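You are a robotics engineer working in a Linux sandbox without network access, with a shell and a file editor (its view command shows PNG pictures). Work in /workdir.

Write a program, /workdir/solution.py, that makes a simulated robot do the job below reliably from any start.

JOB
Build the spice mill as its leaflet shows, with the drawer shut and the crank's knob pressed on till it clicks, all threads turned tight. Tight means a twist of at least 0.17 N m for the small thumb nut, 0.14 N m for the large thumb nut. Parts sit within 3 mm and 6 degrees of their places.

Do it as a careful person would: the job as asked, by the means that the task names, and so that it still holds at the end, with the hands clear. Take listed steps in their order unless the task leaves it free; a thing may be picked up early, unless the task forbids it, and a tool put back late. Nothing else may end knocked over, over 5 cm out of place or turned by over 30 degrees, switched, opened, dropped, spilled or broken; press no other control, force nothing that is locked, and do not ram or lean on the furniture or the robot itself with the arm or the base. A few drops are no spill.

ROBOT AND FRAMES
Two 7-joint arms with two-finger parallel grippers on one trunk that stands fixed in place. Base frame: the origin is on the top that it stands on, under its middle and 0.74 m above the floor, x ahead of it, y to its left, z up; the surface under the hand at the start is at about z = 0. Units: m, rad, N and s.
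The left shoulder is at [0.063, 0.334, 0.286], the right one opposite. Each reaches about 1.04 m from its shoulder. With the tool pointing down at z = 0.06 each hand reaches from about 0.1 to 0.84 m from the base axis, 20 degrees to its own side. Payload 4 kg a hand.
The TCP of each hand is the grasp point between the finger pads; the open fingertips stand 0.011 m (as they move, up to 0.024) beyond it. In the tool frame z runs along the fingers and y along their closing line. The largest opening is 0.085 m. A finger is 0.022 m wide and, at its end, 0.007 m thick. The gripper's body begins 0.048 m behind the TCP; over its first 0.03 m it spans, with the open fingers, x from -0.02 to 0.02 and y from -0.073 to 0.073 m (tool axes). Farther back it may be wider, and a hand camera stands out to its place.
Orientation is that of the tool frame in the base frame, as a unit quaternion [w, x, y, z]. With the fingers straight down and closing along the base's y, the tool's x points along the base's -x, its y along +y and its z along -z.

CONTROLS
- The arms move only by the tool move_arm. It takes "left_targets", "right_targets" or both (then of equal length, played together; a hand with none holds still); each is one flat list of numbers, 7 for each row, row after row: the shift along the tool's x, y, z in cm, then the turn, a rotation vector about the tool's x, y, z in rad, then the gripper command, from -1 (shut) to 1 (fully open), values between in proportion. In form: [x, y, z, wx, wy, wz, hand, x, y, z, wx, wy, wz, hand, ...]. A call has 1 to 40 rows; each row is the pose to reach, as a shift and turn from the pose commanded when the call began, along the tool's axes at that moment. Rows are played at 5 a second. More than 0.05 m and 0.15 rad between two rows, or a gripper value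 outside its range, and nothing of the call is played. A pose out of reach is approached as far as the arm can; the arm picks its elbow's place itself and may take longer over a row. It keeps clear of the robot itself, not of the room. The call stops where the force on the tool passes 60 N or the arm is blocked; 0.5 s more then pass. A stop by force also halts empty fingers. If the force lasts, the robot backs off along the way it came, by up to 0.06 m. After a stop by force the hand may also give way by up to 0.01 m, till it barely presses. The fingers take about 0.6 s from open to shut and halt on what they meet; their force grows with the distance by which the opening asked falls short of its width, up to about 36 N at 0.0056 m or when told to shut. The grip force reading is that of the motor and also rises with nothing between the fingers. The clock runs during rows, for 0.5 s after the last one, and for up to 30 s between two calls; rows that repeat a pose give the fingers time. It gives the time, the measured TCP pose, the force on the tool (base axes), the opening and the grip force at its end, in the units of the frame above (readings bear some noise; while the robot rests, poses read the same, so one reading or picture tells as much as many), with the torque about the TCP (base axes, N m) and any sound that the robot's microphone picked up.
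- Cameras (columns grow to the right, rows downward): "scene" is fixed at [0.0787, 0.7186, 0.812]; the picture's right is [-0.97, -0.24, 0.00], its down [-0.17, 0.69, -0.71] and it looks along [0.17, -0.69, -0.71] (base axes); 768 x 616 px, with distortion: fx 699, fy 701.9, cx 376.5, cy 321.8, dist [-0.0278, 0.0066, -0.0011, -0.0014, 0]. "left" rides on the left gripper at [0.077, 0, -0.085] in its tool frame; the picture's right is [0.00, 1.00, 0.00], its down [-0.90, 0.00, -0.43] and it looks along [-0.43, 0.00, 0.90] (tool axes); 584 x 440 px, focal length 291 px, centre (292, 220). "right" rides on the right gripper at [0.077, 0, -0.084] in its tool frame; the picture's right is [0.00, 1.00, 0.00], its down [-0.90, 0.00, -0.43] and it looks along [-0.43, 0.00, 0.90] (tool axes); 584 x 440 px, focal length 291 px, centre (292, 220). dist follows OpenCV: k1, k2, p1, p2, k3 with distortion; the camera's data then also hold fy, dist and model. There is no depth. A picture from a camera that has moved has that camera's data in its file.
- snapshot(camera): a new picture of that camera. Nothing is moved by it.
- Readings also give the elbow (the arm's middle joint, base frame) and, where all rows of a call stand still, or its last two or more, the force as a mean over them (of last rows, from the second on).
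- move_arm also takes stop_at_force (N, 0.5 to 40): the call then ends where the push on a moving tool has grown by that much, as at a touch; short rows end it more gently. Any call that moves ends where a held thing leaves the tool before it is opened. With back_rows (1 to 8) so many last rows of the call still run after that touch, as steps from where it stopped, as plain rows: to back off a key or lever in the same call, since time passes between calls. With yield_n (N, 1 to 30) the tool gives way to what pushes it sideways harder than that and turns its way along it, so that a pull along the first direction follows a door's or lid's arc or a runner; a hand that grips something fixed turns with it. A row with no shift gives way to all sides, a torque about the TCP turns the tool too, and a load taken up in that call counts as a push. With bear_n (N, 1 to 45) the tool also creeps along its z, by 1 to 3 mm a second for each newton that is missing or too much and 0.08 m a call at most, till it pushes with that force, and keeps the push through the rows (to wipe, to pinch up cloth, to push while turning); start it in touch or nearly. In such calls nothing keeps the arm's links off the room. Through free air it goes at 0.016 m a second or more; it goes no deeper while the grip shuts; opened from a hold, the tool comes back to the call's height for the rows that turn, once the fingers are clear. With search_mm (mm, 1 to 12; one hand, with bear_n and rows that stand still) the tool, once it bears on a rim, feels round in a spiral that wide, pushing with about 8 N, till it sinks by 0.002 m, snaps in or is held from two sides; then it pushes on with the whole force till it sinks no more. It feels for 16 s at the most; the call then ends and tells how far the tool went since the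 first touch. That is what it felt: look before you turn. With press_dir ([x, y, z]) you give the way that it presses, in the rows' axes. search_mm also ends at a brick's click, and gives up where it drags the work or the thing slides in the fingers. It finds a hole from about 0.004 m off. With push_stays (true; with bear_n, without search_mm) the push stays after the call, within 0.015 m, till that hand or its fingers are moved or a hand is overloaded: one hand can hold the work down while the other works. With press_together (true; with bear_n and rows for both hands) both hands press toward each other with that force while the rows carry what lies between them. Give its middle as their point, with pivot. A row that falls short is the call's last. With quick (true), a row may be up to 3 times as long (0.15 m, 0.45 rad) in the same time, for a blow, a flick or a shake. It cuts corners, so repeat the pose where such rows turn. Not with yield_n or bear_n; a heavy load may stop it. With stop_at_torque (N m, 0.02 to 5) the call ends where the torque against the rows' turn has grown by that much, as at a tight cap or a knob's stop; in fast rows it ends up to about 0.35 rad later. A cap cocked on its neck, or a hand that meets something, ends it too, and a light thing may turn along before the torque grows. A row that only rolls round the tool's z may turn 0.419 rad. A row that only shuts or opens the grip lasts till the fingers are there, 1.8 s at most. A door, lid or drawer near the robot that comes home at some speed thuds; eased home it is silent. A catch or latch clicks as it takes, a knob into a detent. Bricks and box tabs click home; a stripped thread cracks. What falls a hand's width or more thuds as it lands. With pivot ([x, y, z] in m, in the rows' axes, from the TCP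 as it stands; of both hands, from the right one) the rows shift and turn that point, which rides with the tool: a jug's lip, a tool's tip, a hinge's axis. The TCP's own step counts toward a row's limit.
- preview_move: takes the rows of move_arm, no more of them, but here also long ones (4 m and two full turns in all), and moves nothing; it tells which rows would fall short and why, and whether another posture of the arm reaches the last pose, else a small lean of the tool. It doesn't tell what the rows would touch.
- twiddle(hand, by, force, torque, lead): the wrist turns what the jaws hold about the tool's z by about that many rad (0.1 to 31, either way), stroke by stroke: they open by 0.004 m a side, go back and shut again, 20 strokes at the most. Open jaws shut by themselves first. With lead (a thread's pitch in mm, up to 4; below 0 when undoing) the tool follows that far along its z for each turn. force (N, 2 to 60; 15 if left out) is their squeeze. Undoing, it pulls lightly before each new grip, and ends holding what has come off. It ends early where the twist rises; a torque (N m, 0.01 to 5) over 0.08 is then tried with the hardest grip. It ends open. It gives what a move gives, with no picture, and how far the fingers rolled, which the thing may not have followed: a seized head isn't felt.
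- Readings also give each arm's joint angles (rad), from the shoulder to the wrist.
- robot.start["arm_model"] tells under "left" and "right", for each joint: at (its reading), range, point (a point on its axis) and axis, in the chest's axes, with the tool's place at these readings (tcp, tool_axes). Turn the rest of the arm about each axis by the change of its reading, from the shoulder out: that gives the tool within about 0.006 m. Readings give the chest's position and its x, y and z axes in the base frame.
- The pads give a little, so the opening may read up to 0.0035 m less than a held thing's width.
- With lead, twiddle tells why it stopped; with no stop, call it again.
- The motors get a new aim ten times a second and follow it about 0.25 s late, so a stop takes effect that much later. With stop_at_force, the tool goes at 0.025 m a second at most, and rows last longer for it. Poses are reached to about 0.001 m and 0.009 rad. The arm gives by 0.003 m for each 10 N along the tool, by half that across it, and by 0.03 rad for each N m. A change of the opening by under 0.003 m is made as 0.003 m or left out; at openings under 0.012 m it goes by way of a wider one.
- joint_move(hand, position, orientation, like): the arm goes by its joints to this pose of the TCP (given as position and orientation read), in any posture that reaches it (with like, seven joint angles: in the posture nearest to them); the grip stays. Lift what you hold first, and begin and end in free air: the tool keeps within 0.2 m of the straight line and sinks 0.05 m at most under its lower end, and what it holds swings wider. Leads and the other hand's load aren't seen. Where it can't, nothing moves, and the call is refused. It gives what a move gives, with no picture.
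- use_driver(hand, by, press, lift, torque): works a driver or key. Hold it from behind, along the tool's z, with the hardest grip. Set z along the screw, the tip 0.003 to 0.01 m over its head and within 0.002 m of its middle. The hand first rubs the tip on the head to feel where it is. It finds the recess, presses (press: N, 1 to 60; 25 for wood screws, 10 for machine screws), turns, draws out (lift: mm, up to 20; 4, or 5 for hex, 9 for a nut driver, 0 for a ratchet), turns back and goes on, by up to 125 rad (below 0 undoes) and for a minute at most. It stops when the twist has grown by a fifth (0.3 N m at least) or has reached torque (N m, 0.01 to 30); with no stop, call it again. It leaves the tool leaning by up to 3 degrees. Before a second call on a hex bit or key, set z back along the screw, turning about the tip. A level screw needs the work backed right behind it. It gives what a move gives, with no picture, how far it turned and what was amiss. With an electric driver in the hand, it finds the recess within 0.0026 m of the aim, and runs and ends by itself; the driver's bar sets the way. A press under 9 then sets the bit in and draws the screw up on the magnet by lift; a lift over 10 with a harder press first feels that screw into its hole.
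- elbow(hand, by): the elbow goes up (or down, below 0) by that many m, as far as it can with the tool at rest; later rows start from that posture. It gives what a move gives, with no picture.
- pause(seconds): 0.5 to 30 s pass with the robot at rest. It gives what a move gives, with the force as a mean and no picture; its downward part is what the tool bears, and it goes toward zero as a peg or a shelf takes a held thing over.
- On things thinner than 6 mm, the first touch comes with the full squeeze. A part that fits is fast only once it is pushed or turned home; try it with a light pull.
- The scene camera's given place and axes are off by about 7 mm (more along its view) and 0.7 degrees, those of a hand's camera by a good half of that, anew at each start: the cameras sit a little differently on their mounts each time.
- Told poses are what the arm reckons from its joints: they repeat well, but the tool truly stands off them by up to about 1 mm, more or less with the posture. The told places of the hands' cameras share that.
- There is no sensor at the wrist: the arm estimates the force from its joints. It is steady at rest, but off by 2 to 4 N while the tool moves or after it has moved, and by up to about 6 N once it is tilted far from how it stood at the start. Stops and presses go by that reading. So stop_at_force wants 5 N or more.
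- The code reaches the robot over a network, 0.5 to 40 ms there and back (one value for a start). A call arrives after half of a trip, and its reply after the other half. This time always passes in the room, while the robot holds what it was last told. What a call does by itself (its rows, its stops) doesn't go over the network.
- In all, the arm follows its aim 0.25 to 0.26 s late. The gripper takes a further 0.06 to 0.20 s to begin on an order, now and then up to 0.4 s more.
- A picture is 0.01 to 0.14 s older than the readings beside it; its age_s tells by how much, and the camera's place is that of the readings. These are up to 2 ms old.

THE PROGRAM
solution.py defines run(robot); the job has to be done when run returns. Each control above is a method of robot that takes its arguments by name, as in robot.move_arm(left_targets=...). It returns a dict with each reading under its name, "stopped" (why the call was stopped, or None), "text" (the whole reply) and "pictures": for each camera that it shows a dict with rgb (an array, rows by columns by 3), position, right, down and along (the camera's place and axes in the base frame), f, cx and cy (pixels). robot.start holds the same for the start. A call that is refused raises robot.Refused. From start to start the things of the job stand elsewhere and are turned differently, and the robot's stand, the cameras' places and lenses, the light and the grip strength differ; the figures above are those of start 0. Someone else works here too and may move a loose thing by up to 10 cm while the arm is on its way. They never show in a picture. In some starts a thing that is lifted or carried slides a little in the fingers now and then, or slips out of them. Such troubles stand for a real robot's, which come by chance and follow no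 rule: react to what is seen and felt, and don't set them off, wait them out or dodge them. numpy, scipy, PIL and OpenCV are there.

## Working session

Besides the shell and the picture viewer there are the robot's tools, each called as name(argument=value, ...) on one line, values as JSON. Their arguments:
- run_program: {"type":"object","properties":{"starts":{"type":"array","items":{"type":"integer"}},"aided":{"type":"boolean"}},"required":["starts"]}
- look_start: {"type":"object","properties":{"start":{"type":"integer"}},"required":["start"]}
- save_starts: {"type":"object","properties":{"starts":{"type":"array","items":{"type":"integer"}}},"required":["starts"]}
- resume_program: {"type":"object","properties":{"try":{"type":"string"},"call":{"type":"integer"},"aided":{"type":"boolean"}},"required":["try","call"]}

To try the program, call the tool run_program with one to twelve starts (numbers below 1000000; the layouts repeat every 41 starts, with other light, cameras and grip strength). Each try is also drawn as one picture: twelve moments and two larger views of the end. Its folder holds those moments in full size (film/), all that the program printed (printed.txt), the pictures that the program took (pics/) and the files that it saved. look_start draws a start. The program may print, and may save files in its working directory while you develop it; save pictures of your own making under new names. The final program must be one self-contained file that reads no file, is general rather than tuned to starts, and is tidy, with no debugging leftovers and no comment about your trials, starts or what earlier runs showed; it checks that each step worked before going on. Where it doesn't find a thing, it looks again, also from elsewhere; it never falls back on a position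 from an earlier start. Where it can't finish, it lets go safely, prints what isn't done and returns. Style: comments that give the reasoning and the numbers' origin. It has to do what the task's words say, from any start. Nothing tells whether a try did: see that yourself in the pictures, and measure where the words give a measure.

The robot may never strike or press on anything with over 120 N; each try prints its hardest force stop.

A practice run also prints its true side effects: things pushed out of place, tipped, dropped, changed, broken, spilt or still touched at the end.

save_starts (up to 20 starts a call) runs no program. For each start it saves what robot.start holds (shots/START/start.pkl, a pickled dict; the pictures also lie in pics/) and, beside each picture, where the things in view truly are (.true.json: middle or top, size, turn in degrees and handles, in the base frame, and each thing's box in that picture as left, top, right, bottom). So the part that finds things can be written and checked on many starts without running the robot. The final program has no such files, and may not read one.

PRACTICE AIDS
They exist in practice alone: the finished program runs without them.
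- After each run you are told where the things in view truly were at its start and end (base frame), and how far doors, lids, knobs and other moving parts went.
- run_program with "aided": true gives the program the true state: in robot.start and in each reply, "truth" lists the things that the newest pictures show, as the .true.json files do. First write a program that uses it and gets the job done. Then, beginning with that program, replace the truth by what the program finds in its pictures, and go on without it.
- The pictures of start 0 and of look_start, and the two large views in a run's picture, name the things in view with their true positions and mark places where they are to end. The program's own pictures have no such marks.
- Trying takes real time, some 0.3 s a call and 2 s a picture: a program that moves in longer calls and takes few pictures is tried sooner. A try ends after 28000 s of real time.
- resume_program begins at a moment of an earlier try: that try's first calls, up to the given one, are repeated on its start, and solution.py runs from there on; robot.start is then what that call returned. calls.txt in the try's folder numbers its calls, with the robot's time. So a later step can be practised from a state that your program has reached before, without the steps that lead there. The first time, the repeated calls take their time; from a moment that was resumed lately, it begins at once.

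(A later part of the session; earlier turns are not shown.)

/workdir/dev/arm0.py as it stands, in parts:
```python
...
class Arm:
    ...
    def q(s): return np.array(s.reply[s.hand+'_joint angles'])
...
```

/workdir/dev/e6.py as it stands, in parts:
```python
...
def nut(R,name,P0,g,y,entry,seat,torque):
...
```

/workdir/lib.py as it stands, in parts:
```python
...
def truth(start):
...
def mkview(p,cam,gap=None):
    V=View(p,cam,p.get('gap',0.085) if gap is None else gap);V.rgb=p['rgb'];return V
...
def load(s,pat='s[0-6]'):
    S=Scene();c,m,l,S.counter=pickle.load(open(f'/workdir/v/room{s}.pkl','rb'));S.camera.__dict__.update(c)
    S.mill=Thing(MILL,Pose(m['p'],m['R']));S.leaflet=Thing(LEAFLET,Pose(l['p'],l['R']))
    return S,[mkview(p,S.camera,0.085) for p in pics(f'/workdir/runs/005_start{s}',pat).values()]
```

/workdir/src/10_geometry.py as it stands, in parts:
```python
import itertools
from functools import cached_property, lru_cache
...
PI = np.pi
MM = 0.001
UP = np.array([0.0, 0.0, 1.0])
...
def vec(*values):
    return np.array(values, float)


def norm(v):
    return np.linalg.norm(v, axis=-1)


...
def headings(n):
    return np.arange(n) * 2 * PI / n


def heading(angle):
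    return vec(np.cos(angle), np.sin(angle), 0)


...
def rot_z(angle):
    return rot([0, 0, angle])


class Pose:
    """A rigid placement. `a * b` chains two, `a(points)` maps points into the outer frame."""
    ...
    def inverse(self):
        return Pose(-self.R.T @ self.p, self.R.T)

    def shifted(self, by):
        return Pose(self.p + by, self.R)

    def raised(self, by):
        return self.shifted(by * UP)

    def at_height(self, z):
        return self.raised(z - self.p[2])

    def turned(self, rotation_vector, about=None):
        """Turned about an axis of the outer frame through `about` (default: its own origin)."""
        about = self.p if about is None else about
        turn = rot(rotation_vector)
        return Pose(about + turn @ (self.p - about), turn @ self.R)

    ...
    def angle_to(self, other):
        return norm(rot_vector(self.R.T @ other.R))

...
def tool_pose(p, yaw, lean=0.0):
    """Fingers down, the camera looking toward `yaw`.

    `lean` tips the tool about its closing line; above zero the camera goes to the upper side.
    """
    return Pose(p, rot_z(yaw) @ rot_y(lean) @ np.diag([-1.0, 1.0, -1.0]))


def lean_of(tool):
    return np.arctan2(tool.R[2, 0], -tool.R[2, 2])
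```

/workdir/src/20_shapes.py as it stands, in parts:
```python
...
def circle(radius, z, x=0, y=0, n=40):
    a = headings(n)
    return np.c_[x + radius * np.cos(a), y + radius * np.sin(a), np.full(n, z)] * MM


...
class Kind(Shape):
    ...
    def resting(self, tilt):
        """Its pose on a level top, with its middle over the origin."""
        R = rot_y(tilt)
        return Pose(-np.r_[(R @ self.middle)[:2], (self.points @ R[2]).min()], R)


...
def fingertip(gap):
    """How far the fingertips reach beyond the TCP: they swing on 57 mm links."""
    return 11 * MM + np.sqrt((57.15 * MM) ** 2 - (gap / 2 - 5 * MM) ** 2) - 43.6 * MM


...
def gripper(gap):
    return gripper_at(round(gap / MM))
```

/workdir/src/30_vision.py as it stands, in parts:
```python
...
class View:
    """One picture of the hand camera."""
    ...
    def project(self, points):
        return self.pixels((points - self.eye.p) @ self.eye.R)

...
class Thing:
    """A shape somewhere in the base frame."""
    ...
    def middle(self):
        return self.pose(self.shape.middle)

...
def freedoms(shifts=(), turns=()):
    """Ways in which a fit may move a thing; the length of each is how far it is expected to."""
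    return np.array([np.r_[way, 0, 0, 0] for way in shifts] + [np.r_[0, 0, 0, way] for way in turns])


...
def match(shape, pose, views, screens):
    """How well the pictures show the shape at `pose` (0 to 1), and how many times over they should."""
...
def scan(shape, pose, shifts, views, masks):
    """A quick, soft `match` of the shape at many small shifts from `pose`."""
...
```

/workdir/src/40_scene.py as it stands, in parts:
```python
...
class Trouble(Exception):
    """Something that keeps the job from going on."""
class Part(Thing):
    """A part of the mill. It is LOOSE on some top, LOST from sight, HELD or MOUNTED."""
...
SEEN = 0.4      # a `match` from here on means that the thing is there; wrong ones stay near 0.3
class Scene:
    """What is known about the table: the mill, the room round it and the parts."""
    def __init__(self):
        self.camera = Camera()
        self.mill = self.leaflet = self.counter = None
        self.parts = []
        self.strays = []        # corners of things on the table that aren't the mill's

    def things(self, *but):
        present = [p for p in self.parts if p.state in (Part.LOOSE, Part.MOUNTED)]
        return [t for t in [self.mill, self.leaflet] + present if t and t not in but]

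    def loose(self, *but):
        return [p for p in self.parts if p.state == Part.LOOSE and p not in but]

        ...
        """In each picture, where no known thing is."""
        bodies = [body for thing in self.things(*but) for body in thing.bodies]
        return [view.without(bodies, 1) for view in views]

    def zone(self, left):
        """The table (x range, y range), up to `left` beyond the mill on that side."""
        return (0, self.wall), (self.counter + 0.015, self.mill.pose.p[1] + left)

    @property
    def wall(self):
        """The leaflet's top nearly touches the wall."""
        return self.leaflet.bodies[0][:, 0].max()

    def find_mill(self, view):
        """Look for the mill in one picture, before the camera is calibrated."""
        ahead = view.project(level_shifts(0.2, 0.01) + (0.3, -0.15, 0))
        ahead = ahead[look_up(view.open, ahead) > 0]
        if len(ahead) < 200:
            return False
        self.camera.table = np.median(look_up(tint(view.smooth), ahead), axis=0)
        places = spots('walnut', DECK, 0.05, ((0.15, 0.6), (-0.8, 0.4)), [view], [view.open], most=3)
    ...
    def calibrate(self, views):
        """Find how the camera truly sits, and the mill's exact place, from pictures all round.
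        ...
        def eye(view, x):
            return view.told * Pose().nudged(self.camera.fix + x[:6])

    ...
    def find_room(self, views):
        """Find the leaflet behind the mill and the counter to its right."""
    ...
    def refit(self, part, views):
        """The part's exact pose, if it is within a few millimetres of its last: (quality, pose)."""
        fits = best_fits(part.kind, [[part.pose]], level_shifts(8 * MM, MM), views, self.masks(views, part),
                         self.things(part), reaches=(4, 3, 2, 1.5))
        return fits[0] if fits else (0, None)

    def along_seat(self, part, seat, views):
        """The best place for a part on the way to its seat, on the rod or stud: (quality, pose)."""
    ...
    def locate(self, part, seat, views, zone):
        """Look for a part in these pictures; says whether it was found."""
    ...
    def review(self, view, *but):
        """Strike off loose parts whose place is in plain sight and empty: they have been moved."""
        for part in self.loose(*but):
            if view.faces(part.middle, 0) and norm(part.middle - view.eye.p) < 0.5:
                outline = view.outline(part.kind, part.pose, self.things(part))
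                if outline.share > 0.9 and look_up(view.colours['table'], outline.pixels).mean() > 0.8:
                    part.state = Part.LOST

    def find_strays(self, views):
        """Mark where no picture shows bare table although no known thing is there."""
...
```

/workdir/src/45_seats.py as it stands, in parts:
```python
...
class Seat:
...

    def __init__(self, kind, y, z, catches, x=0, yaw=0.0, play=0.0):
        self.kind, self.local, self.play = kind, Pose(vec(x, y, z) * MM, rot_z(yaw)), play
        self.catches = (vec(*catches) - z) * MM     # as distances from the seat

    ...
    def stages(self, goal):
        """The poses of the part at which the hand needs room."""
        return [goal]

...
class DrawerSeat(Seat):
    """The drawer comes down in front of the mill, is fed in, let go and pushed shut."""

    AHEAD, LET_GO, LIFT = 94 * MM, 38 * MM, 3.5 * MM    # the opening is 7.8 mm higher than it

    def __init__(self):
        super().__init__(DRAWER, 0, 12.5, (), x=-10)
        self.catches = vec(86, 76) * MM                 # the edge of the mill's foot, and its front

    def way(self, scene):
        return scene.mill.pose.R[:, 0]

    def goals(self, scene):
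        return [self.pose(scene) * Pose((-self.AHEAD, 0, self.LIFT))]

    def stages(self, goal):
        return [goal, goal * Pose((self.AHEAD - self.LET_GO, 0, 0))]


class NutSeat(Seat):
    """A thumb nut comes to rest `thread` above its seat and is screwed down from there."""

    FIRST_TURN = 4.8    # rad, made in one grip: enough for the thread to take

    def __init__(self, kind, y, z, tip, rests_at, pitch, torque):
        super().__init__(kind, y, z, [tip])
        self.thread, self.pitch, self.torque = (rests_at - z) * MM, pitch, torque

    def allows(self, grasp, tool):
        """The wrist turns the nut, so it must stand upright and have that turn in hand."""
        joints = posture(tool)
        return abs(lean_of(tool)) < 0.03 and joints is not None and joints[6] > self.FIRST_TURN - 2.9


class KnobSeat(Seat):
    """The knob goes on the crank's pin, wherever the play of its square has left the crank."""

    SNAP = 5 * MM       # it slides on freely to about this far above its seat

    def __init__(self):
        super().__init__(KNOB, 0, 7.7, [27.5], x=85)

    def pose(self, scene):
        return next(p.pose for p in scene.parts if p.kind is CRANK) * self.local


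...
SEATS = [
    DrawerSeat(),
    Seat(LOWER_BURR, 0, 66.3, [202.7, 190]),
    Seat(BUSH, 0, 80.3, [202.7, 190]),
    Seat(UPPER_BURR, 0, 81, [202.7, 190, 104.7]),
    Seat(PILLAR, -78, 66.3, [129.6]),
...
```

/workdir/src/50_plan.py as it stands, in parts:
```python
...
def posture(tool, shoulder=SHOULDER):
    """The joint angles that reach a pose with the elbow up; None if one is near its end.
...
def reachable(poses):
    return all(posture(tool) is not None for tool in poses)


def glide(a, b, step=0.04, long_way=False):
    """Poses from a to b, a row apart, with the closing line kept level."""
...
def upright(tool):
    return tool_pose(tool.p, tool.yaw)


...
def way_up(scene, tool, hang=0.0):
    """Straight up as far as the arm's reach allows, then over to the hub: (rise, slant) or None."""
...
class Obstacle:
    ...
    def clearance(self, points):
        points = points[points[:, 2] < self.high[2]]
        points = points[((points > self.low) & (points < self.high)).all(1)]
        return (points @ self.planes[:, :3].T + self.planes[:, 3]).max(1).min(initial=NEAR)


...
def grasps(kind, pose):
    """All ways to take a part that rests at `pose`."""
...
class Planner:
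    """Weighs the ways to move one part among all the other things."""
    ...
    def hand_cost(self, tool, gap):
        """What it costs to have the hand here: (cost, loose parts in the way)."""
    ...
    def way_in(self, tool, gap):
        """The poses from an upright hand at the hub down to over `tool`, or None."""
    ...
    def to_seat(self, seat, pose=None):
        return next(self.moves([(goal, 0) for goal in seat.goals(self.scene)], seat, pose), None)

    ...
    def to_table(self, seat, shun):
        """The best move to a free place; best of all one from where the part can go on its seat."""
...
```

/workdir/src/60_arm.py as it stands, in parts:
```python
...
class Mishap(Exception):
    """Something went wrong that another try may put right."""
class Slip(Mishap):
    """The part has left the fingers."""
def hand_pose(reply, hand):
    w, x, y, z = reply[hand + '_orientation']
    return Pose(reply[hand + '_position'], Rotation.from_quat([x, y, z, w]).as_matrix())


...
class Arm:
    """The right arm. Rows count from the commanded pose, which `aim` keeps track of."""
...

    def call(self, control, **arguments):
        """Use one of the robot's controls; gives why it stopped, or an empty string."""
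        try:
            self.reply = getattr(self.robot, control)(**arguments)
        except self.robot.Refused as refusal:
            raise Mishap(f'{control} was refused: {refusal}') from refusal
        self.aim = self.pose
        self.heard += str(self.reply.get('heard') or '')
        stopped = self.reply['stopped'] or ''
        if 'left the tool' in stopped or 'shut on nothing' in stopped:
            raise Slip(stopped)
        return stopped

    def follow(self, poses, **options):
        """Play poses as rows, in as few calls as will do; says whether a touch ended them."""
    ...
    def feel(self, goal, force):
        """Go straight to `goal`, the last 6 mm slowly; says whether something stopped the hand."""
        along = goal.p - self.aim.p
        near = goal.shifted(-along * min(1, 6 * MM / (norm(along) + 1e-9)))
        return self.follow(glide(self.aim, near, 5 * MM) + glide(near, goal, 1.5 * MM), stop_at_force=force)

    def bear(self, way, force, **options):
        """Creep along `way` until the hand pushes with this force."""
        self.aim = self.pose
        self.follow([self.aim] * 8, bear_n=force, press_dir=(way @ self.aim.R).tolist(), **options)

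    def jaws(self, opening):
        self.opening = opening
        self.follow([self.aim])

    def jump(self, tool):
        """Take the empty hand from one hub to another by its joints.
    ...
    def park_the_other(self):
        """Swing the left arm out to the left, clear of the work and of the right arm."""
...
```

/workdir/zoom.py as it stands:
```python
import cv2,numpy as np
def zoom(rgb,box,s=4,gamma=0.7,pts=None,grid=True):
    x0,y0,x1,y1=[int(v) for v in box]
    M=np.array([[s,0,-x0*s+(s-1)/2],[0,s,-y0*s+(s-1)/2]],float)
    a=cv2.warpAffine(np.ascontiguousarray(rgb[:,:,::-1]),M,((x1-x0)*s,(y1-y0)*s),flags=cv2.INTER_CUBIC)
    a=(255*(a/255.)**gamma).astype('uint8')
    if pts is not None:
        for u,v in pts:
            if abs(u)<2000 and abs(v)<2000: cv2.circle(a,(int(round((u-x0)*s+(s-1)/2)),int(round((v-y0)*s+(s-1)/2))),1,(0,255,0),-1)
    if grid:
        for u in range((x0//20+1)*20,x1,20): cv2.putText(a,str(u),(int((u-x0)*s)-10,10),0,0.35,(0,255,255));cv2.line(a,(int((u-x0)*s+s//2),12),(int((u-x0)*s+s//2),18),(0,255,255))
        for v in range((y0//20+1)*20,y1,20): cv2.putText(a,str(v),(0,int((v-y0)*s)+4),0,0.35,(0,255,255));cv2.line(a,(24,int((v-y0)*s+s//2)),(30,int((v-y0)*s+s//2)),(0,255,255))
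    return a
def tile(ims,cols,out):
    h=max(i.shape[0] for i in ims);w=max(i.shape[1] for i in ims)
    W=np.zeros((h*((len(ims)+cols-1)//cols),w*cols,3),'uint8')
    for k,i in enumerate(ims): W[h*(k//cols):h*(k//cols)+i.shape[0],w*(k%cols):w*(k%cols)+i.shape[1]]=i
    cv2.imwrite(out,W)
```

```bash
cd /workdir && cat > src/70_job.py <<'E'


# ---------------------------------------------------------------- the job

class Job:
    """Builds the mill, one seat after the other."""

    TRIES = 12          # moves for one seat, those that only make room included
    LOOK = 0.06         # how far over a grasp the hand stops for a picture

    def __init__(self, robot):
        self.arm, self.scene = Arm(robot), Scene()
        self.move = None            # the move under way
        self.held = None            # the part's pose in the tool frame while it is in the hand
        self.seated, self.finished = {}, []

    def build(self):
        self.look_round()
        for seat in SEATS:
            self.persist(self.place, seat)
            self.persist(self.secure, seat)
            self.finished.append(seat)
        self.retreat()

    def persist(self, step, seat):
        """Repeat a step until it says that it is done, recovering from what goes wrong."""
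        last = 'too much was in the way'
        for _ in range(self.TRIES):
            try:
                self.recover()
                if step(seat):
                    return
            except Mishap as mishap:
                last = mishap
                self.note(mishap)
        raise Trouble(f'the {seat.kind.name} did not go on: {last}')

    # ---- looking

    def look(self):
        self.arm.call('snapshot', camera='right')
        return View(self.arm.reply['pictures']['right'], self.scene.camera, self.arm.gap)

    def look_from(self, x, y, yaw, z=0.3):
        """A picture with the hand upright and wide open, as near to this pose as it can stand."""
        out = vec(x, y, 0) - SHOULDER * (1, 1, 0)
        place = SHOULDER * (1, 1, 0) + out / norm(out) * np.clip(norm(out), 0.2, 0.75 - z * 0.44) + z * UP
        stands = (tool_pose(place, yaw + turn) for turn in (0, 0.15, -0.15, 0.3, -0.3))
        self.arm.jaws(0.085)
        self.arm.jump(next(tool for tool in stands if reachable([tool])))
        return self.look()

    def survey(self, turn=0.0):
        """Six pictures that cover the table: three that look ahead and three that look back."""
        y = self.scene.mill.pose.p[1]
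        stands = [(0.48, 0.25, 0), (0.49, 0, 0), (0.47, -0.22, 0),
                  (0.25, -0.25, PI), (0.25, 0, PI), (0.24, 0.27, PI)]
        return [self.look_from(x, y + aside, yaw + turn) for x, aside, yaw in stands]

    def look_round(self):
        """Find the mill, calibrate the camera on it, and find the room and the parts."""
        arm, scene = self.arm, self.scene
        arm.park_the_other()
        arm.jaws(0.085)
        views = [self.look()]
        for yaw in (0.6, -0.6, PI / 2, -PI / 2):
            if scene.find_mill(views[-1]):
                break
            views = [self.look_from(0.32, -0.28, yaw, z=0.42)]
        if not (scene.mill or scene.find_mill(views[-1])):
            raise Trouble('the mill is not to be seen')
        # The hand may start over the counter: it stays high until it is over the mill.
        views.append(self.look_from(*scene.mill.pose.p[:2], np.copysign(0.5, -arm.joints[6]), z=0.42))
        for turn in (0, 0.5):
            views += self.survey(turn)
            if scene.calibrate(views) and scene.find_room(views):
                break
        else:
            raise Trouble('the mill and its surroundings can not be made out')
        # The parts are laid out within 0.4 m of the mill; beyond lies a kit with the same nuts.
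        for part in scene.parts:
            scene.locate(part, None, views, scene.zone(0.43))
        scene.find_strays(views)

    def hunt(self, part, seat):
        """Look for a lost part: round its last place from two sides, then all over the table."""
        scene, views = self.scene, []
        if part.pose:
            x, y, _ = part.middle
            (x0, x1), (y0, y1) = scene.zone(0.55)
            near = (max(x - 0.17, x0), min(x + 0.17, x1)), (max(y - 0.17, y0), min(y + 0.17, y1))
            for turn in (0, PI / 2, PI):
                yaw = self.arm.pose.yaw + bool(turn) * np.copysign(PI / 2, self.arm.joints[6]) * -1
                stand = part.middle - 0.08 * heading(yaw)
                views.append(self.look_from(np.clip(stand[0], 0.22, 0.49), max(stand[1], scene.counter + 0.13), yaw))
                if len(views) > 1 and scene.locate(part, seat, views, near):
                    return
        part.fell = True
        for turn in (0.3, -0.6):
            views += self.survey(turn)
            if scene.locate(part, seat, views, scene.zone(0.55 if part.pose else 0.46)):
                return
        raise Trouble(f'the {part.kind.name} is not to be found')

    # ---- putting a part on its seat

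    def place(self, seat):
        """Make one move toward having a part on this seat; says whether it is there now."""
        for part in self.scene.parts:
            if part.state == Part.LOST:
                self.hunt(part, seat)
                if part.kind is seat.kind and self.take_as_seated(part, part.pose, seat):
                    return True
        move = self.move = self.next_move(seat)
        if self.pick(move):
            self.arm.move(move.way_over)
            if not move.seat:
                self.set_down(move.goal)
            elif isinstance(seat, DrawerSeat):
                self.slide_in(seat, move.goal)
            else:
                self.thread_on(seat, move.goal)
        return seat in self.seated

    def next_move(self, seat):
        """The move to the seat if it is free, else the move that makes it possible."""
        scene = self.scene
        parts = [part for part in scene.loose() if part.kind is seat.kind]
        shun = [scene.mill.pose((x, 0, 0)) for x in (0, -0.08, -0.14)]
        direct = sorted(filter(None, (Planner(scene, part).to_seat(seat) for part in parts)),
                        key=lambda move: move.cost)
        if direct and not direct[0].blockers:
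            return direct[0]
        queue = [part for move in direct[:1] for part in scene.parts if part in move.blockers] + parts
        for part in queue:
            move = Planner(scene, part).to_table(seat if part in parts else None,
                                                 shun + [p.middle for p in parts if p is not part])
            if move and not move.blockers:
                return move
            queue += [p for p in scene.parts if move and p in move.blockers and p not in queue]
        raise Trouble(f'there is no way to take the {seat.kind.name}')

    def pick(self, move):
        """Take the part after a close look; says no if that look showed it to be elsewhere."""
        arm, scene, part, grasp = self.arm, self.scene, move.part, move.grasp
        arm.jump(move.way_in[0])
        arm.opening = grasp.hold.opening
        above = grasp.tool.at_height(min(grasp.tool.p[2] + self.LOOK, move.way_in[-1].p[2]))
        arm.move(move.way_in + glide(move.way_in[-1], above))
        view = self.look()
        scene.review(view, part)
        quality, pose = scene.refit(part, [view])
        if quality < SEEN:
            part.state = Part.LOST
            part.not_at.append(part.middle)
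            return False
        if part.kind.turns == 0 and abs(pose.R[2, 2]) > 0.9:
            pose = Pose(pose.p, part.pose.R)
        tool, part.pose = pose * part.pose.inverse() * grasp.tool, pose
        arm.move([tool.at_height(above.p[2])])
        if arm.feel(tool, 10):
            raise Mishap('the fingers met something on their way down')
        arm.jaws(0)
        if not -3.5 * MM < arm.gap - grasp.hold.width < 1.5 * MM:
            raise Mishap('the jaws did not close on the part as they should')
        part.state, self.held = Part.HELD, arm.pose.inverse() * tool * grasp.held
        self.held.p[1] = grasp.held.p[1]        # the jaws have centred it
        self.lift(0.02)
        return True

    def lift(self, height):
        self.arm.follow(glide(self.arm.aim, self.arm.aim.raised(height), 0.01))

    def holding(self):
        """The held part's pose now."""
        if self.arm.gap < self.move.grasp.hold.width - 4 * MM:
            raise Slip('the jaws are empty')
        return self.arm.pose * self.held

    def take_aim(self, goal):
        """Hover with the part at `goal` and look at it and the mill in the same picture.

        That shows whether the part has slid in the fingers, and by how much the arm's reckoning
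        is off here. Gives the shift by which to correct places on the mill.
        """
        scene, kind = self.scene, self.move.part.kind
        self.arm.move([goal * self.held.inverse()])
        view, pose = self.look(), self.holding()
        side = view.tool.R[:, 1]
        free = freedoms([3 * MM * UP, MM * np.cross(side, UP), 0.2 * MM * side],
                        [0.03 * side] + [0.02 * UP] * bool(kind.turns))
        slides = -UP * np.arange(-2 * MM, 10 * MM, MM)[:, None]
        slid = pose.shifted(slides[scan(kind, pose, slides, [view], [view.open]).argmax()])
        fits = [fit(kind, start, [view], scene.things(), free, (3, 2, 1.5)) for start in (pose, slid)]
        qualities = [match(kind, found, [view], scene.things())[0] for found in fits]
        if max(qualities) > SEEN:
            pose = fits[qualities[1] > qualities[0] + 0.05]
            self.held = view.tool.inverse() * pose
        mill = fit(MILL, scene.mill.pose, [view], scene.things(scene.mill) + [Thing(kind, pose)],
                   freedoms(0.5 * MM * np.eye(3)), (2.5, 2, 1.5))
        return mill.p - scene.mill.pose.p

    def feed(self, goal, way, catches, play):
        """Move the held part along `way` to `goal`: slowly where it can catch, feeling round if it does."""
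        arm, start = self.arm, self.arm.aim
        enough = min(5 * MM, catches.min() / 2)

        def left():
            return (goal.p - self.holding().p) @ way

        aim, turns = goal, [0, play, -play, 2 * play, -2 * play] if play else [0, 0]
        for _ in range(10):
            poses = [aim.shifted(-way * d) * self.held.inverse() for d in feeding_steps(left(), catches)]
            arm.follow(poses, stop_at_force=7)
            caught = left()
            if caught > enough:
                arm.bear(way, 9, search_mm=4 if caught > catches.max() - 3 * MM else 2)
            if left() < enough:
                return
            if caught - left() > 1.5 * MM:      # past it: go on where the part has found its way
                aim = aim.shifted(self.holding().p + way * left() - aim.p)
            elif turns:
                aim = aim.turned(turns.pop(0) * UP) if not turns[0] else Pose(aim.p, goal.turned(turns.pop(0) * UP).R)
                arm.follow(glide(arm.aim, aim.shifted(-way * (left() + 3 * MM)) * self.held.inverse()))
            else:
                break
        arm.follow(glide(arm.aim, start, 0.01))
        raise Mishap(f'the {self.move.part.kind.name} stays caught')

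    def thread_on(self, seat, goal):
        """Lower the held part over its rod, stud or pin, and screw it down if it is a nut."""
        shift = self.take_aim(goal.raised(seat.catches.max() + 0.012))
        stop = seat.short
        self.feed(goal.shifted(shift).raised(stop), -UP, seat.catches - stop, seat.play)
        if isinstance(seat, NutSeat):
            self.screw(seat)
        self.let_go()
        self.check_seat(seat)

    def screw(self, seat):
        """Start the thread in one grip, try it with a light pull, and turn the nut tight."""
        arm = self.arm
        for _ in range(2):
            arm.follow([arm.pose * Pose(R=rot_z(seat.FIRST_TURN / 24 * i)) for i in range(1, 13)], bear_n=4)
        if not arm.follow(glide(arm.aim, arm.aim.raised(4 * MM), 0.5 * MM), stop_at_force=5):
            arm.move(glide(arm.aim, self.move.tool.at_height(arm.aim.p[2] + 0.01), long_way=True))
            raise Mishap('the thread did not take')
        # From here on the nut holds by itself. A call lasts a minute and makes some 14 rad.
        self.held, self.move.part.state = None, Part.LOOSE
        self.move.part.pose = self.move.goal
        for _ in range(6):
            stopped = arm.call('twiddle', hand='right', by=25, force=15, torque=seat.torque, lead=seat.pitch)
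            if 'torque asked for' in stopped:
                return
        raise Trouble(f'the {seat.kind.name} does not get tight')

    def slide_in(self, seat, goal):
        """Bring the drawer down in front of the mill and feed it in until it lies there by itself."""
        arm, way = self.arm, seat.way(self.scene)
        goal = goal.shifted(self.take_aim(goal.raised(0.04)))
        if arm.feel(goal * self.held.inverse(), 10):
            raise Mishap('something stands in front of the mill')
        self.feed(seat.stages(goal)[-1], way, seat.catches - seat.LET_GO, seat.play)
        arm.feel(arm.aim.raised(-seat.LIFT - MM), 6)
        self.let_go()
        self.check_seat(seat)

    def set_down(self, goal):
        """Put the held part on the table."""
        tool, part = goal * self.held.inverse(), self.move.part
        self.arm.move([tool.raised(0.03)])
        self.arm.feel(tool.raised(-MM), 7)
        part.fell = bool(goal(part.kind.points)[:, 2].min() > 3 * MM)
        self.let_go()
        part.pose = goal.raised(-goal(part.kind.points)[:, 2].min())
        quality, pose = self.scene.refit(part, [self.look()])
        part.state, part.pose = (Part.LOOSE, pose) if quality > SEEN else (Part.LOST, part.pose)
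        part.failed, part.not_at = [], []

    def let_go(self):
        """Open the jaws and rise until the camera sees the part."""
        part = self.move.part
        if self.held:
            part.pose = self.holding()
        part.state, self.held = Part.LOST, None     # until a picture shows it
        self.arm.jaws(self.move.grasp.hold.opening)
        self.lift(0.02)
        self.arm.move([self.arm.aim.raised(0.03)])

    def check_seat(self, seat):
        """See whether the part that was just let go is on its seat."""
        part = self.move.part
        quality, pose = self.scene.along_seat(part, seat, [self.look()])
        part.fell = True
        if quality > SEEN:
            part.pose, part.state = pose, Part.LOOSE
            self.take_as_seated(part, pose, seat)

    def take_as_seated(self, part, pose, seat):
        home, way = seat.pose(self.scene), seat.way(self.scene)
        short = (home.p - pose.p) @ way
        if norm(home.p - pose.p - short * way) < 3 * MM and short < seat.slack and pose.R[2, 2] > 0.99:
            part.pose, part.state = Pose(home.p, pose.R), Part.MOUNTED
            self.seated[seat] = part
        return seat in self.seated

    # ---- pushing home

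    def secure(self, seat):
        if isinstance(seat, DrawerSeat):
            return self.shut_drawer(seat)
        if isinstance(seat, KnobSeat):
            return self.press_knob(seat)
        return True

    def poke(self, part, tips, leans):
        """Bring the shut fingertips over the first of these places, so that all are in reach."""
        planner, options = Planner(self.scene, part), []
        for yaw, lean in itertools.product(headings(24), leans):
            tool = tool_pose((0, 0, 0), yaw, lean)
            tools = [tool.shifted(tip - fingertip(0) * tool.R[:, 2]) for tip in tips]
            options.append((sum(planner.hand_cost(tool, 0)[0] for tool in tools), tools))
        for cost, tools in sorted(options, key=lambda option: option[0]):
            path = cost < np.inf and planner.way_in(tools[0], 0)
            if path:
                self.arm.jump(path[0])
                self.arm.opening = 0
                self.arm.move(path + [tools[0].raised(0.03)])
                return tools
        raise Trouble(f'there is no way to push the {part.kind.name} home')

    def shut_drawer(self, seat):
        """Push the drawer's knob, gently and then firmly, until the front is flush."""
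        arm, scene, part = self.arm, self.scene, self.seated[seat]
        home, way = seat.pose(scene), seat.way(scene)
        # The knob's face is 46 mm ahead of the drawer's origin, and a finger is up to 13 mm thick.
        shut = home(vec(-46 - 13, 0, 16) * MM)
        start, end = self.poke(part, [shut - way * (seat.slack + 0.008), shut], LEANS)
        if arm.feel(start, 10):
            raise Mishap('something stands in front of the drawer')
        for force in (8, 20, 35):
            arm.feel(end.shifted(way * (6 + 0.2 * force) * MM), force)
            if force > 8 and (arm.pose.p - end.p) @ way > -3 * MM:
                break
        arm.follow(glide(arm.aim, arm.aim.shifted(-0.02 * way), 0.01))
        arm.opening = 0.06
        arm.move([arm.aim.raised(0.08)])
        quality, pose = scene.along_seat(part, seat, [self.look()])
        if quality < SEEN or (home.p - pose.p) @ way > 2.5 * MM:
            raise Mishap('the drawer is not shut')
        return True

    def press_knob(self, seat):
        """Press on the knob's top, harder and harder, until it clicks."""
        arm, part = self.arm, self.seated[seat]
        top = seat.pose(self.scene)(KNOB.height * UP)
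        tool, = self.poke(part, [top], [0])
        arm.feel(tool.raised(-4 * MM), 6)
        for force in (20, 32, 45):
            if 'snap' not in arm.heard:
                arm.bear(-UP, force)
        self.lift(0.03)
        if 'snap' not in arm.heard:
            raise Trouble('the knob does not click')
        return True

    # ---- getting out of a mishap

    def note(self, mishap):
        """Learn from what went wrong."""
        if self.move:
            part = self.move.part
            if not isinstance(mishap, Slip):
                part.failed.append(self.move.grasp.tool)
            elif self.held:
                part.pose, part.state, part.fell = self.arm.pose * self.held, Part.LOST, True
                part.not_at, self.held = [], None

    def recover(self):
        """Put a part that is still in the hand back where it came from, and go to the hub."""
        arm, move = self.arm, self.move
        if self.held:
            path = [move.grasp.tool] + move.way_over + [move.tool]
            here = min(range(len(path)), key=lambda i: norm(path[i].p - arm.pose.p) + 0.1 * path[i].angle_to(arm.pose))
            arm.move(path[max(min(here, len(path) - 2), 1):0:-1])
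            self.set_down(move.grasp.tool * move.grasp.held)
            move.part.failed.append(move.grasp.tool)
        elif move and arm.opening < move.grasp.hold.opening:
            arm.jaws(move.grasp.hold.opening)
        self.move = None
        self.retreat()

    def retreat(self):
        arm = self.arm
        if norm(hub(self.scene, arm.pose).p[2:] - arm.pose.p[2:]) > 0.005 or abs(lean_of(arm.pose)) > 0.02:
            rise, slant = way_up(self.scene, arm.pose) or (glide(arm.pose, arm.pose.raised(0.1)), [])
            path = rise + slant
            arm.move(path + glide(path[-1], upright(path[-1])))


def feeding_steps(distance, catches):
    """The distances from the goal at which rows end: 5 mm apart, but 1 mm near a catch or the goal."""
    steps = []
    while distance > -4 * MM:
        ahead = min(distance - catch for catch in [*catches, -MM] if distance - catch > -3 * MM)
        distance -= np.clip(ahead - 5 * MM, MM, 5 * MM)
        steps.append(distance)
    return steps


def run(robot):
    job = Job(robot)
    try:
        job.build()
    except (Trouble, Mishap) as trouble:
        print('Stopped:', trouble)
        print('Not done:', ', '.join(seat.kind.name for seat in SEATS if seat not in job.finished))
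        with contextlib.suppress(Trouble, Mishap):
            if job.scene.counter is not None:
                job.recover()
E
python3 - <<'E'
def sub(f,*pairs):
    s=open(f).read()
    for a,b in pairs:
        assert a in s,(f,a)
        s=s.replace(a,b,1)
    open(f,'w').write(s)
sub('/workdir/src/10_geometry.py',("import itertools","import contextlib\nimport itertools"))
sub('/workdir/src/40_scene.py',("        self.parts = []\n","        self.parts = [Part(kind, None, Part.LOST) for kind in KINDS for _ in range(kind.count)]\n"))
sub('/workdir/src/60_arm.py',("    def call(self, control","    @property\n    def joints(self):\n        return self.reply['right_joint angles']\n\n    def call(self, control"))
sub('/workdir/src/45_seats.py',
('''    """

    def __init__(self, kind, y, z, catches, x=0''','''    """

    short = 0.0         # how far short of the seat the part is let go or comes to rest
    slack = 3 * MM      # how far short of it a picture may then show it

    def __init__(self, kind, y, z, catches, x=0'''),
("""    AHEAD, LET_GO, LIFT = 94 * MM, 38 * MM, 3.5 * MM    # the opening is 7.8 mm higher than it
""","""    AHEAD, LIFT = 94 * MM, 3.5 * MM     # the opening is 7.8 mm higher than the drawer
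    short, slack = 38 * MM, 50 * MM
"""),("self.AHEAD - self.LET_GO","self.AHEAD - self.short"),
("comes to rest `thread` above its seat","comes to rest on the thread's start"),("self.thread, self.pitch","self.short, self.pitch"),
("    SNAP = 5 * MM       # it slides on freely to about this far above its seat\n","    short, slack = 4 * MM, 8 * MM       # it slides on freely up to its catch\n"))
sub('/workdir/src/70_job.py',("seat.catches - seat.LET_GO","seat.catches - seat.short"))
E
cat > sub.py <<'E'
def sub(f,*pairs):
    f='/workdir/src/'+f;s=open(f).read()
    for a,b in pairs:
        assert s.count(a)==1,(f,s.count(a),a)
        s=s.replace(a,b,1)
    open(f,'w').write(s)
E
cat > t21.py <<'E'
exec(open('lib.py').read())
M={}
for k in range(40):
    s=pickle.load(open(f'shots/{k}/start.pkl','rb'));S=Scene();V=mkview(s['pictures']['right'],S.camera,0.085)
    if not S.find_mill(V): print(k,'no mill',hand_pose(s,'right').p);cv2.imwrite('v/a.png',V.rgb[:,:,::-1]);continue
    M[k]=(S.mill.pose.p,S.mill.pose.yaw)
pickle.dump(M,open('v/mills.pkl','wb'))
E
export OMP_NUM_THREADS=1; python3 t21.py
```

```text
38 no mill [ 0.062 -0.676  0.433]
```

View /workdir/v/a.png

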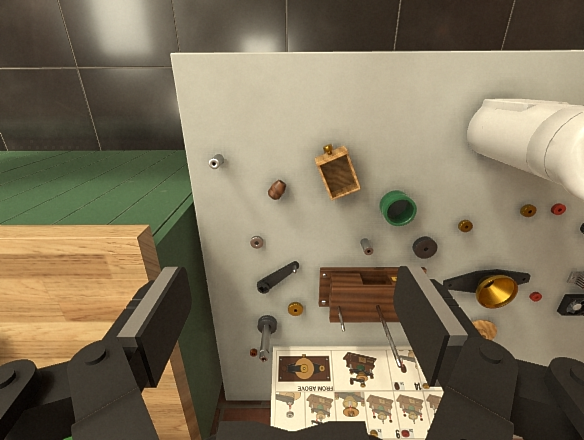

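```bash
cd /workdir && python3 - <<'E'
from sub import sub
sub('70_job.py',("np.clip(norm(out), 0.2, 0.75 - z * 0.44) + z * UP","np.clip(norm(out), 0.2, farthest) + z * UP"),
("        out = vec(x, y, 0) - SHOULDER * (1, 1, 0)\n","        out = vec(x, y, 0) - SHOULDER * (1, 1, 0)\n        farthest = np.sqrt(0.7 ** 2 - (z + HAND - SHOULDER[2]) ** 2)\n"))
E
cat > t22.py <<'E'
exec(open('lib.py').read())
M=pickle.load(open('v/mills.pkl','rb'));M[38]=(vec(.395,-.55,0),0)
def scene_of(k,rng):
    S=Scene();p,yaw=M[k];S.mill=Thing(MILL,Pose(p,rot_z(yaw)));S.counter=p[1]-0.382
    s=pickle.load(open(f'shots/{k}/start.pkl','rb'))
    L=[t for f in glob.glob(f'/workdir/shots/{k}/pics/*.true.json') for t in json.load(open(f))['things'] if 'leaf' in t['name']]
    S.leaflet=Thing(LEAFLET,S.mill.pose*Pose((0.17,0,0)))
    S.parts=[Part(t.shape,t.pose) for t in truth(k)]
    # push leaflet back behind parts
    xs=[p.pose(p.kind.points)[:,0].max() for p in S.parts if abs(p.middle[1]-M[k][0][1])<0.21]
    S.leaflet.pose.p[0]=max(S.leaflet.pose.p[0],max(xs)+0.01)
    for kind in KINDS:
        while sum(p.kind is kind for p in S.parts)<kind.count:
            P=Part(kind,Pose((rng.uniform(.08,.55),p[1]+rng.uniform(-.33,.35),0),rot_z(rng.uniform(0,7)))*kind.resting(kind.tilts[0]))
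            if all(o.clearance(P.pose(kind.points))>0.0119 for o in Planner(S).obstacles) and min(norm(q.middle-P.middle)-q.kind.radius for q in S.parts)>.035: S.parts.append(P);P.made=1
    return S
def dry(S,k):
    J=Job.__new__(Job);J.scene=S;out=[];t0=time.time();tm=0
    for seat in SEATS:
        for n in range(8):
            t=time.time()
            try: m=J.next_move(seat)
            except Trouble as e:
                ps=[p for p in S.loose() if p.kind is seat.kind];p=ps[0]
                out.append(f'!!{seat.kind.name}{"*" if hasattr(p,"made") else ""} {np.round(p.middle[:2],3)}');p.pose=seat.pose(S);p.state=Part.MOUNTED;break
            tm=max(tm,time.time()-t)
            m.part.pose=m.goal
            if m.seat:
                m.part.pose=seat.pose(S);m.part.state=Part.MOUNTED
                if m.cost>3.2 or seat.kind is DRAWER or V: out.append(f'{seat.kind.name[:7]}(c{m.cost:.1f} l{lean_of(m.grasp.tool):.2f} y{m.tool.yaw:.1f}'+(f' h{m.grasp.hold.width*1e3:.0f})' if seat.kind is DRAWER else ')'))
                break
            m.part.pose=m.goal.raised(-m.goal(m.part.kind.points)[:,2].min())
            out.append(f'>{m.part.kind.name[:9]}')
        else: out.append('!!LOOP')
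    print(k,np.round(S.mill.pose.p[:2],2),' '.join(out),'| %.0fs max %.0f'%(time.time()-t0,tm),flush=True)
V=False
if __name__=='__main__':
    V=len(sys.argv)==2
    for k in map(int,sys.argv[1:]): dry(scene_of(k,np.random.default_rng(k)),k)
E
export OMP_NUM_THREADS=1 OPENBLAS_NUM_THREADS=1; python3 t22.py 0
```

```text
0 [ 0.34 -0.05] >upper bur drawer(c1.7 l-0.45 y-1.6 h6) lower b(c1.2 l-0.65 y-1.7) copper (c1.2 l0.45 y1.8) upper b(c0.1 l0.00 y-3.1) pillar(c0.0 l0.00 y2.5) pillar(c0.4 l0.25 y2.3) burr ri(c0.8 l0.65 y2.2) hopper(c0.7 l0.65 y3.0) washer(c0.7 l0.25 y-1.6) washer(c0.7 l0.00 y-0.0) small t(c0.2 l0.00 y-0.5) small t(c0.4 l0.00 y0.1) lid(c0.1 l0.00 y2.6) crank(c1.0 l-0.25 y1.6) collar(c0.7 l-0.45 y3.0) >large thu large t(c0.0 l0.00 y-0.1) >knob knob(c0.8 l0.92 y-0.3) | 9s max 2
```

```bash
cd /workdir && export OMP_NUM_THREADS=1 OPENBLAS_NUM_THREADS=1; (python3 t22.py $(seq 0 19) > a.txt 2>&1 &  python3 t22.py $(seq 20 39) > b.txt 2>&1; wait; cat a.txt b.txt)
```

```text
0 [ 0.34 -0.05] >upper bur drawer(c1.7 l-0.45 y-1.6 h6) >large thu >knob | 9s max 2
1 [ 0.39 -0.1 ] >upper bur drawer(c1.8 l-0.25 y-1.6 h6) >small thu >knob | 8s max 1
2 [ 0.34 -0.06] >lid drawer(c0.8 l0.00 y-0.0 h55) !!washer [0.58  0.169] !!knob* [0.123 0.023] | 6s max 1
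3 [ 0.4 -0.1] drawer(c0.9 l0.00 y0.0 h55) >small thu >large thu !!knob* [ 0.12  -0.273] | 7s max 1
4 [ 0.4 -0.1] drawer(c1.1 l0.00 y-0.0 h55) >knob | 7s max 1
5 [ 0.34 -0.08] >burr ring drawer(c0.9 l-0.45 y-1.6 h6) >small thu !!knob* [ 0.214 -0.374] | 7s max 1
6 [ 0.35 -0.05] drawer(c0.9 l-0.45 y-1.6 h6) !!upper burr [ 0.029 -0.126] | 6s max 1
7 [ 0.39 -0.31] drawer(c2.0 l-0.65 y1.6 h6) >small thu !!knob* [ 0.082 -0.08 ] | 5s max 1
8 [ 0.39 -0.1 ] drawer(c1.3 l0.00 y0.0 h55) !!crank [ 0.199 -0.386] >large thu >knob | 6s max 1
9 [ 0.4  -0.11] drawer(c1.7 l-0.45 y-1.6 h6) >knob | 7s max 1
10 [ 0.39 -0.4 ] drawer(c1.4 l0.25 y-1.6 h6) >small thu >large thu >knob | 7s max 1
11 [ 0.34 -0.05] drawer(c1.7 l0.00 y0.0 h55) >large thu >knob >knob >knob >knob >knob >knob >knob >knob !!LOOP | 25s max 2
12 [ 0.35 -0.05] >burr ring >pillar drawer(c0.5 l0.00 y-0.0 h55) >small thu >large thu >knob | 9s max 1
13 [ 0.34 -0.06] >drawer drawer(c1.0 l-0.45 y-1.6 h6) >large thu | 7s max 1
14 [ 0.34 -0.05] drawer(c0.9 l0.00 y0.0 h55) >small thu | 6s max 1
15 [ 0.39 -0.2 ] !!drawer [ 0.063 -0.126] >small thu >large thu !!knob [ 0.327 -0.286] | 7s max 1
16 [ 0.39 -0.2 ] >pillar drawer(c1.3 l-0.45 y-1.6 h6) >large thu >knob | 7s max 1
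17 [ 0.4  -0.55] >burr ring drawer(c0.8 l-0.45 y1.6 h6) >small thu >small thu | 9s max 1
18 [ 0.4  -0.12] >pillar drawer(c0.7 l0.00 y-0.0 h55) >knob | 6s max 1
19 [ 0.39 -0.1 ] >burr ring drawer(c0.8 l-0.45 y-1.6 h6) >large thu >knob | 7s max 1
20 [ 0.4 -0.1] >pillar drawer(c1.6 l0.00 y-1.6 h6) >small thu >large thu >knob | 9s max 1
21 [ 0.34 -0.06] drawer(c2.1 l0.00 y1.6 h6) >small thu !!crank [ 0.321 -0.218] >large thu >knob | 9s max 1
22 [ 0.35 -0.06] drawer(c0.9 l-0.45 y-1.6 h6) >small thu !!crank [ 0.487 -0.131] >knob | 8s max 1
23 [ 0.39 -0.11] >burr ring drawer(c0.9 l-0.45 y-1.6 h6) >knob | 7s max 1
24 [ 0.39 -0.11] >knob drawer(c2.2 l-0.25 y0.0 h55) >knob | 7s max 1
25 [ 0.39 -0.11] drawer(c0.9 l0.00 y-0.0 h55) >small thu !!knob* [ 0.156 -0.437] | 7s max 1
26 [ 0.4  -0.31] >upper bur drawer(c1.9 l-0.45 y-1.6 h6) >small thu >knob | 7s max 1
27 [ 0.4 -0.3] drawer(c1.6 l-0.65 y1.6 h6) !!crank [ 0.507 -0.32 ] >knob | 5s max 1
28 [ 0.4 -0.3] >drawer >drawer >drawer >drawer >drawer >drawer >drawer >drawer !!LOOP !!burr ring [ 0.312 -0.289] >knob | 13s max 1
29 [ 0.34 -0.16] >hopper drawer(c2.3 l-0.25 y-1.6 h6) !!pillar [ 0.577 -0.381] >large thu >knob | 8s max 1
30 [ 0.39 -0.11] drawer(c1.4 l-0.45 y-1.6 h6) >small thu >knob | 7s max 1
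31 [ 0.34 -0.05] drawer(c0.7 l0.00 y0.0 h55) >small thu >large thu | 8s max 1
32 [ 0.39 -0.5 ] drawer(c1.0 l-0.45 y1.6 h6) >knob | 5s max 1
33 [ 0.4 -0.2] drawer(c1.2 l-0.45 y-1.6 h6) !!washer [ 0.055 -0.087] >large thu >knob | 6s max 1
34 [ 0.39 -0.21] drawer(c1.4 l-0.25 y-1.6 h6) !!large thumb nut [ 0.65  -0.444] >knob | 6s max 1
35 [ 0.39 -0.3 ] drawer(c1.1 l-0.45 y-1.6 h6) >small thu >small thu !!crank [ 0.09  -0.536] >knob | 7s max 1
36 [ 0.39 -0.5 ] drawer(c1.9 l0.00 y1.6 h6) >small thu >small thu >knob | 7s max 1
37 [ 0.34 -0.06] >drawer drawer(c1.4 l0.00 y-1.6 h6) >knob >knob >knob >knob >knob >knob >knob >knob !!LOOP | 23s max 3
38 [ 0.4  -0.55] >pillar drawer(c0.7 l-0.45 y1.6 h6) !!copper bush [ 0.597 -0.776] >small thu >small thu >knob | 8s max 1
39 [ 0.34 -0.06] >drawer >upper bur drawer(c1.3 l0.00 y-1.6 h6) >large thu | 8s max 1
```

```bash
cd /workdir && cat > t23.py <<'E'
exec(open('t22.py').read().split("V=False")[0])
from collections import Counter
def why(S,part):
    P=Planner(S,part);c=Counter();ok=[]
    def nm(o): return 'furn' if o is None else o if isinstance(o,str) else getattr(o.shape,'name','mill' if o is S.mill else 'leaflet')
    for g in grasps(part.kind,part.pose):
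        h=gripper(g.hold.opening)
        if posture(g.tool) is None: c['posture']+=1;continue
        if g.tool(h.body)[:,2].min()<.008: c['low']+=1;continue
        cost,b=P.hand_cost(g.tool,g.hold.opening)
        if cost==np.inf:
            c['hit '+'+'.join(sorted({nm(o) for o,r in P.near(g.tool(h.points)) if r<.003}))]+=1;continue
        if not way_up(S,g.tool): c['wayup']+=1;continue
        if not P.way_in(g.tool,g.hold.opening): c['wayin']+=1;continue
        c['ok' if not b else 'blocked']+=1;ok.append((round(g.tool.yaw,1),round(lean_of(g.tool),2)))
    print(part.kind.name,part.middle[:2],'yaw %.2f'%part.pose.yaw,dict(c),np.array(ok[:6]).tolist())
if __name__=='__main__':
  for k,name,xy in [(2,'washer',(.58,.169)),(6,'upper',(0,0)),(8,'crank',(0,0)),(15,'drawer',(0,0)),(15,'knob',(0,0)),(21,'crank',(0,0)),(22,'crank',(0,0)),(27,'crank',(0,0)),(28,'burr ring',(0,0)),(28,'drawer',(0,0)),(29,'pillar',(.577,-.381)),(33,'washer',(.055,-.087)),(34,'large',(0,0)),(35,'crank',(0,0)),(38,'copper',(0,0)),(11,'knob',(0,0)),(3,'knob',(0,0)),(5,'knob',(0,0))]:
    S=scene_of(k,np.random.default_rng(k));p=min([p for p in S.parts if p.kind.name.startswith(name)],key=lambda p:norm(p.middle[:2]-xy))
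    print(k,S.mill.pose.p[:2],'leaf %.3f'%S.leaflet.pose.p[0],end=' ');why(S,p)
E
export OMP_NUM_THREADS=1 OPENBLAS_NUM_THREADS=1; python3 t23.py; python3 -c "
import pickle
for s in (0,5,7,16,17,22):
    c,m,l,co=pickle.load(open(f'/workdir/v/room{s}.pkl','rb'));print(s,m['p'].round(3),l['p'].round(3),round(l['R'][1,0],3))"
```

```text
2 [ 0.342 -0.055] leaf 0.512 washer [0.58  0.169] yaw -2.08 {'posture': 140, 'hit leaflet': 62, 'hit furn+leaflet': 14} []
6 [ 0.347 -0.054] leaf 0.517 upper burr [ 0.029 -0.126] yaw -1.95 {'posture': 24, 'hit furn': 12} []
8 [ 0.389 -0.1  ] leaf 0.559 crank [ 0.199 -0.386] yaw 2.43 {'posture': 14, 'hit furn': 2, 'hit furn+pillar': 2} []
15 [ 0.391 -0.196] leaf 0.561 drawer [ 0.063 -0.126] yaw -0.49 {'posture': 26, 'hit furn': 10} []
15 [ 0.391 -0.196] leaf 0.561 knob [ 0.327 -0.286] yaw 2.57 {'posture': 15, 'hit mill': 6, 'low': 1} []
21 [ 0.342 -0.058] leaf 0.512 crank [ 0.321 -0.218] yaw -2.95 {'hit mill+upper burr': 1, 'posture': 13, 'hit mill': 3, 'hit furn+leaflet+mill': 1} []
22 [ 0.346 -0.063] leaf 0.517 crank [ 0.487 -0.131] yaw 1.71 {'hit leaflet': 18} []
27 [ 0.404 -0.301] leaf 0.574 crank [ 0.507 -0.32 ] yaw 0.37 {'hit mill': 5, 'posture': 11, 'hit furn+leaflet+mill': 2} []
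28 [ 0.396 -0.304] leaf 0.566 burr ring [ 0.312 -0.289] yaw -2.91 {'posture': 141, 'hit mill': 74, 'hit hopper+mill': 1} []
28 [ 0.396 -0.304] leaf 0.566 drawer [ 0.297 -0.024] yaw -0.12 {'ok': 23, 'hit furn': 3, 'posture': 9, 'wayup': 1} [[-0.1, 0.0], [3.0, 0.0], [-0.1, 0.25], [3.0, 0.25], [-0.1, -0.25], [3.0, -0.25]]
29 [ 0.338 -0.157] leaf 0.508 pillar [ 0.577 -0.381] yaw 1.50 {'posture': 44, 'hit leaflet': 81, 'hit furn+leaflet': 91} []
33 [ 0.401 -0.203] leaf 0.571 washer [ 0.055 -0.087] yaw 0.03 {'posture': 148, 'hit furn': 67, 'hit furn+lower burr': 1} []
34 [ 0.39  -0.208] leaf 0.560 large thumb nut [ 0.65  -0.444] yaw -1.27 {'posture': 67, 'hit leaflet': 40, 'hit furn+leaflet': 92, 'hit furn': 17} []
35 [ 0.391 -0.298] leaf 0.568 crank [ 0.09  -0.536] yaw 1.68 {'posture': 14, 'hit furn': 4} []
38 [ 0.395 -0.55 ] leaf 0.565 copper bush [ 0.597 -0.776] yaw -0.73 {'hit leaflet': 74, 'posture': 103, 'hit furn+leaflet': 13, 'hit leaflet+upper burr': 26} []
11 [ 0.343 -0.049] leaf 0.516 knob [ 0.14  -0.039] yaw -2.07 {'hit furn': 4, 'posture': 15, 'ok': 1, 'wayup': 1, 'low': 1} [[-2.1, -0.65]]
3 [ 0.396 -0.104] leaf 0.566 knob [ 0.12  -0.273] yaw -0.67 {'posture': 19, 'low': 2, 'hit furn+lower burr': 1} []
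5 [ 0.337 -0.081] leaf 0.507 knob [ 0.214 -0.374] yaw 2.68 {'posture': 18, 'hit furn': 3, 'low': 1} []
0 [ 0.344 -0.057  0.   ] [ 0.529 -0.068  0.   ] -0.032
5 [ 0.345 -0.057  0.   ] [0.501 0.033 0.   ] -0.083
7 [ 0.395 -0.307  0.   ] [ 0.56  -0.279  0.   ] -0.0
16 [ 0.394 -0.206  0.   ] [ 0.582 -0.206  0.   ] -0.0
17 [ 0.395 -0.557  0.   ] [ 0.583 -0.557  0.   ] 0.002
22 [ 0.345 -0.057  0.   ] [ 0.533 -0.057  0.   ] 0.0
```

```bash
cd /workdir && cat > t24.py <<'E'
exec(open('lib.py').read())
ims=[]
for s,i in ((0,5),(0,6),(16,6),(0,4)):
    S,Vs=load(s);V=Vs[i]
    pts=np.vstack([circle(r,z,x,y,60) for r,z,x,y in ((85,0,0,0),(60,0,0,0),(50,110,0,0),(50,0,60,-330),(50,150,60,-330))])
    c=V.project(vec(0,0,.05) if i!=4 else vec(.06,-.33,.05));b=(max(0,int(c[0]-150)),max(0,int(c[1]-110)));b=(min(b[0],284),min(b[1],220))
    ims.append(zoom(V.rgb,(*b,b[0]+300,b[1]+220),2,.6,V.project(pts),False))
tile(ims,2,'v/a.png')
E
python3 t24.py
```

```text
(no output)
```

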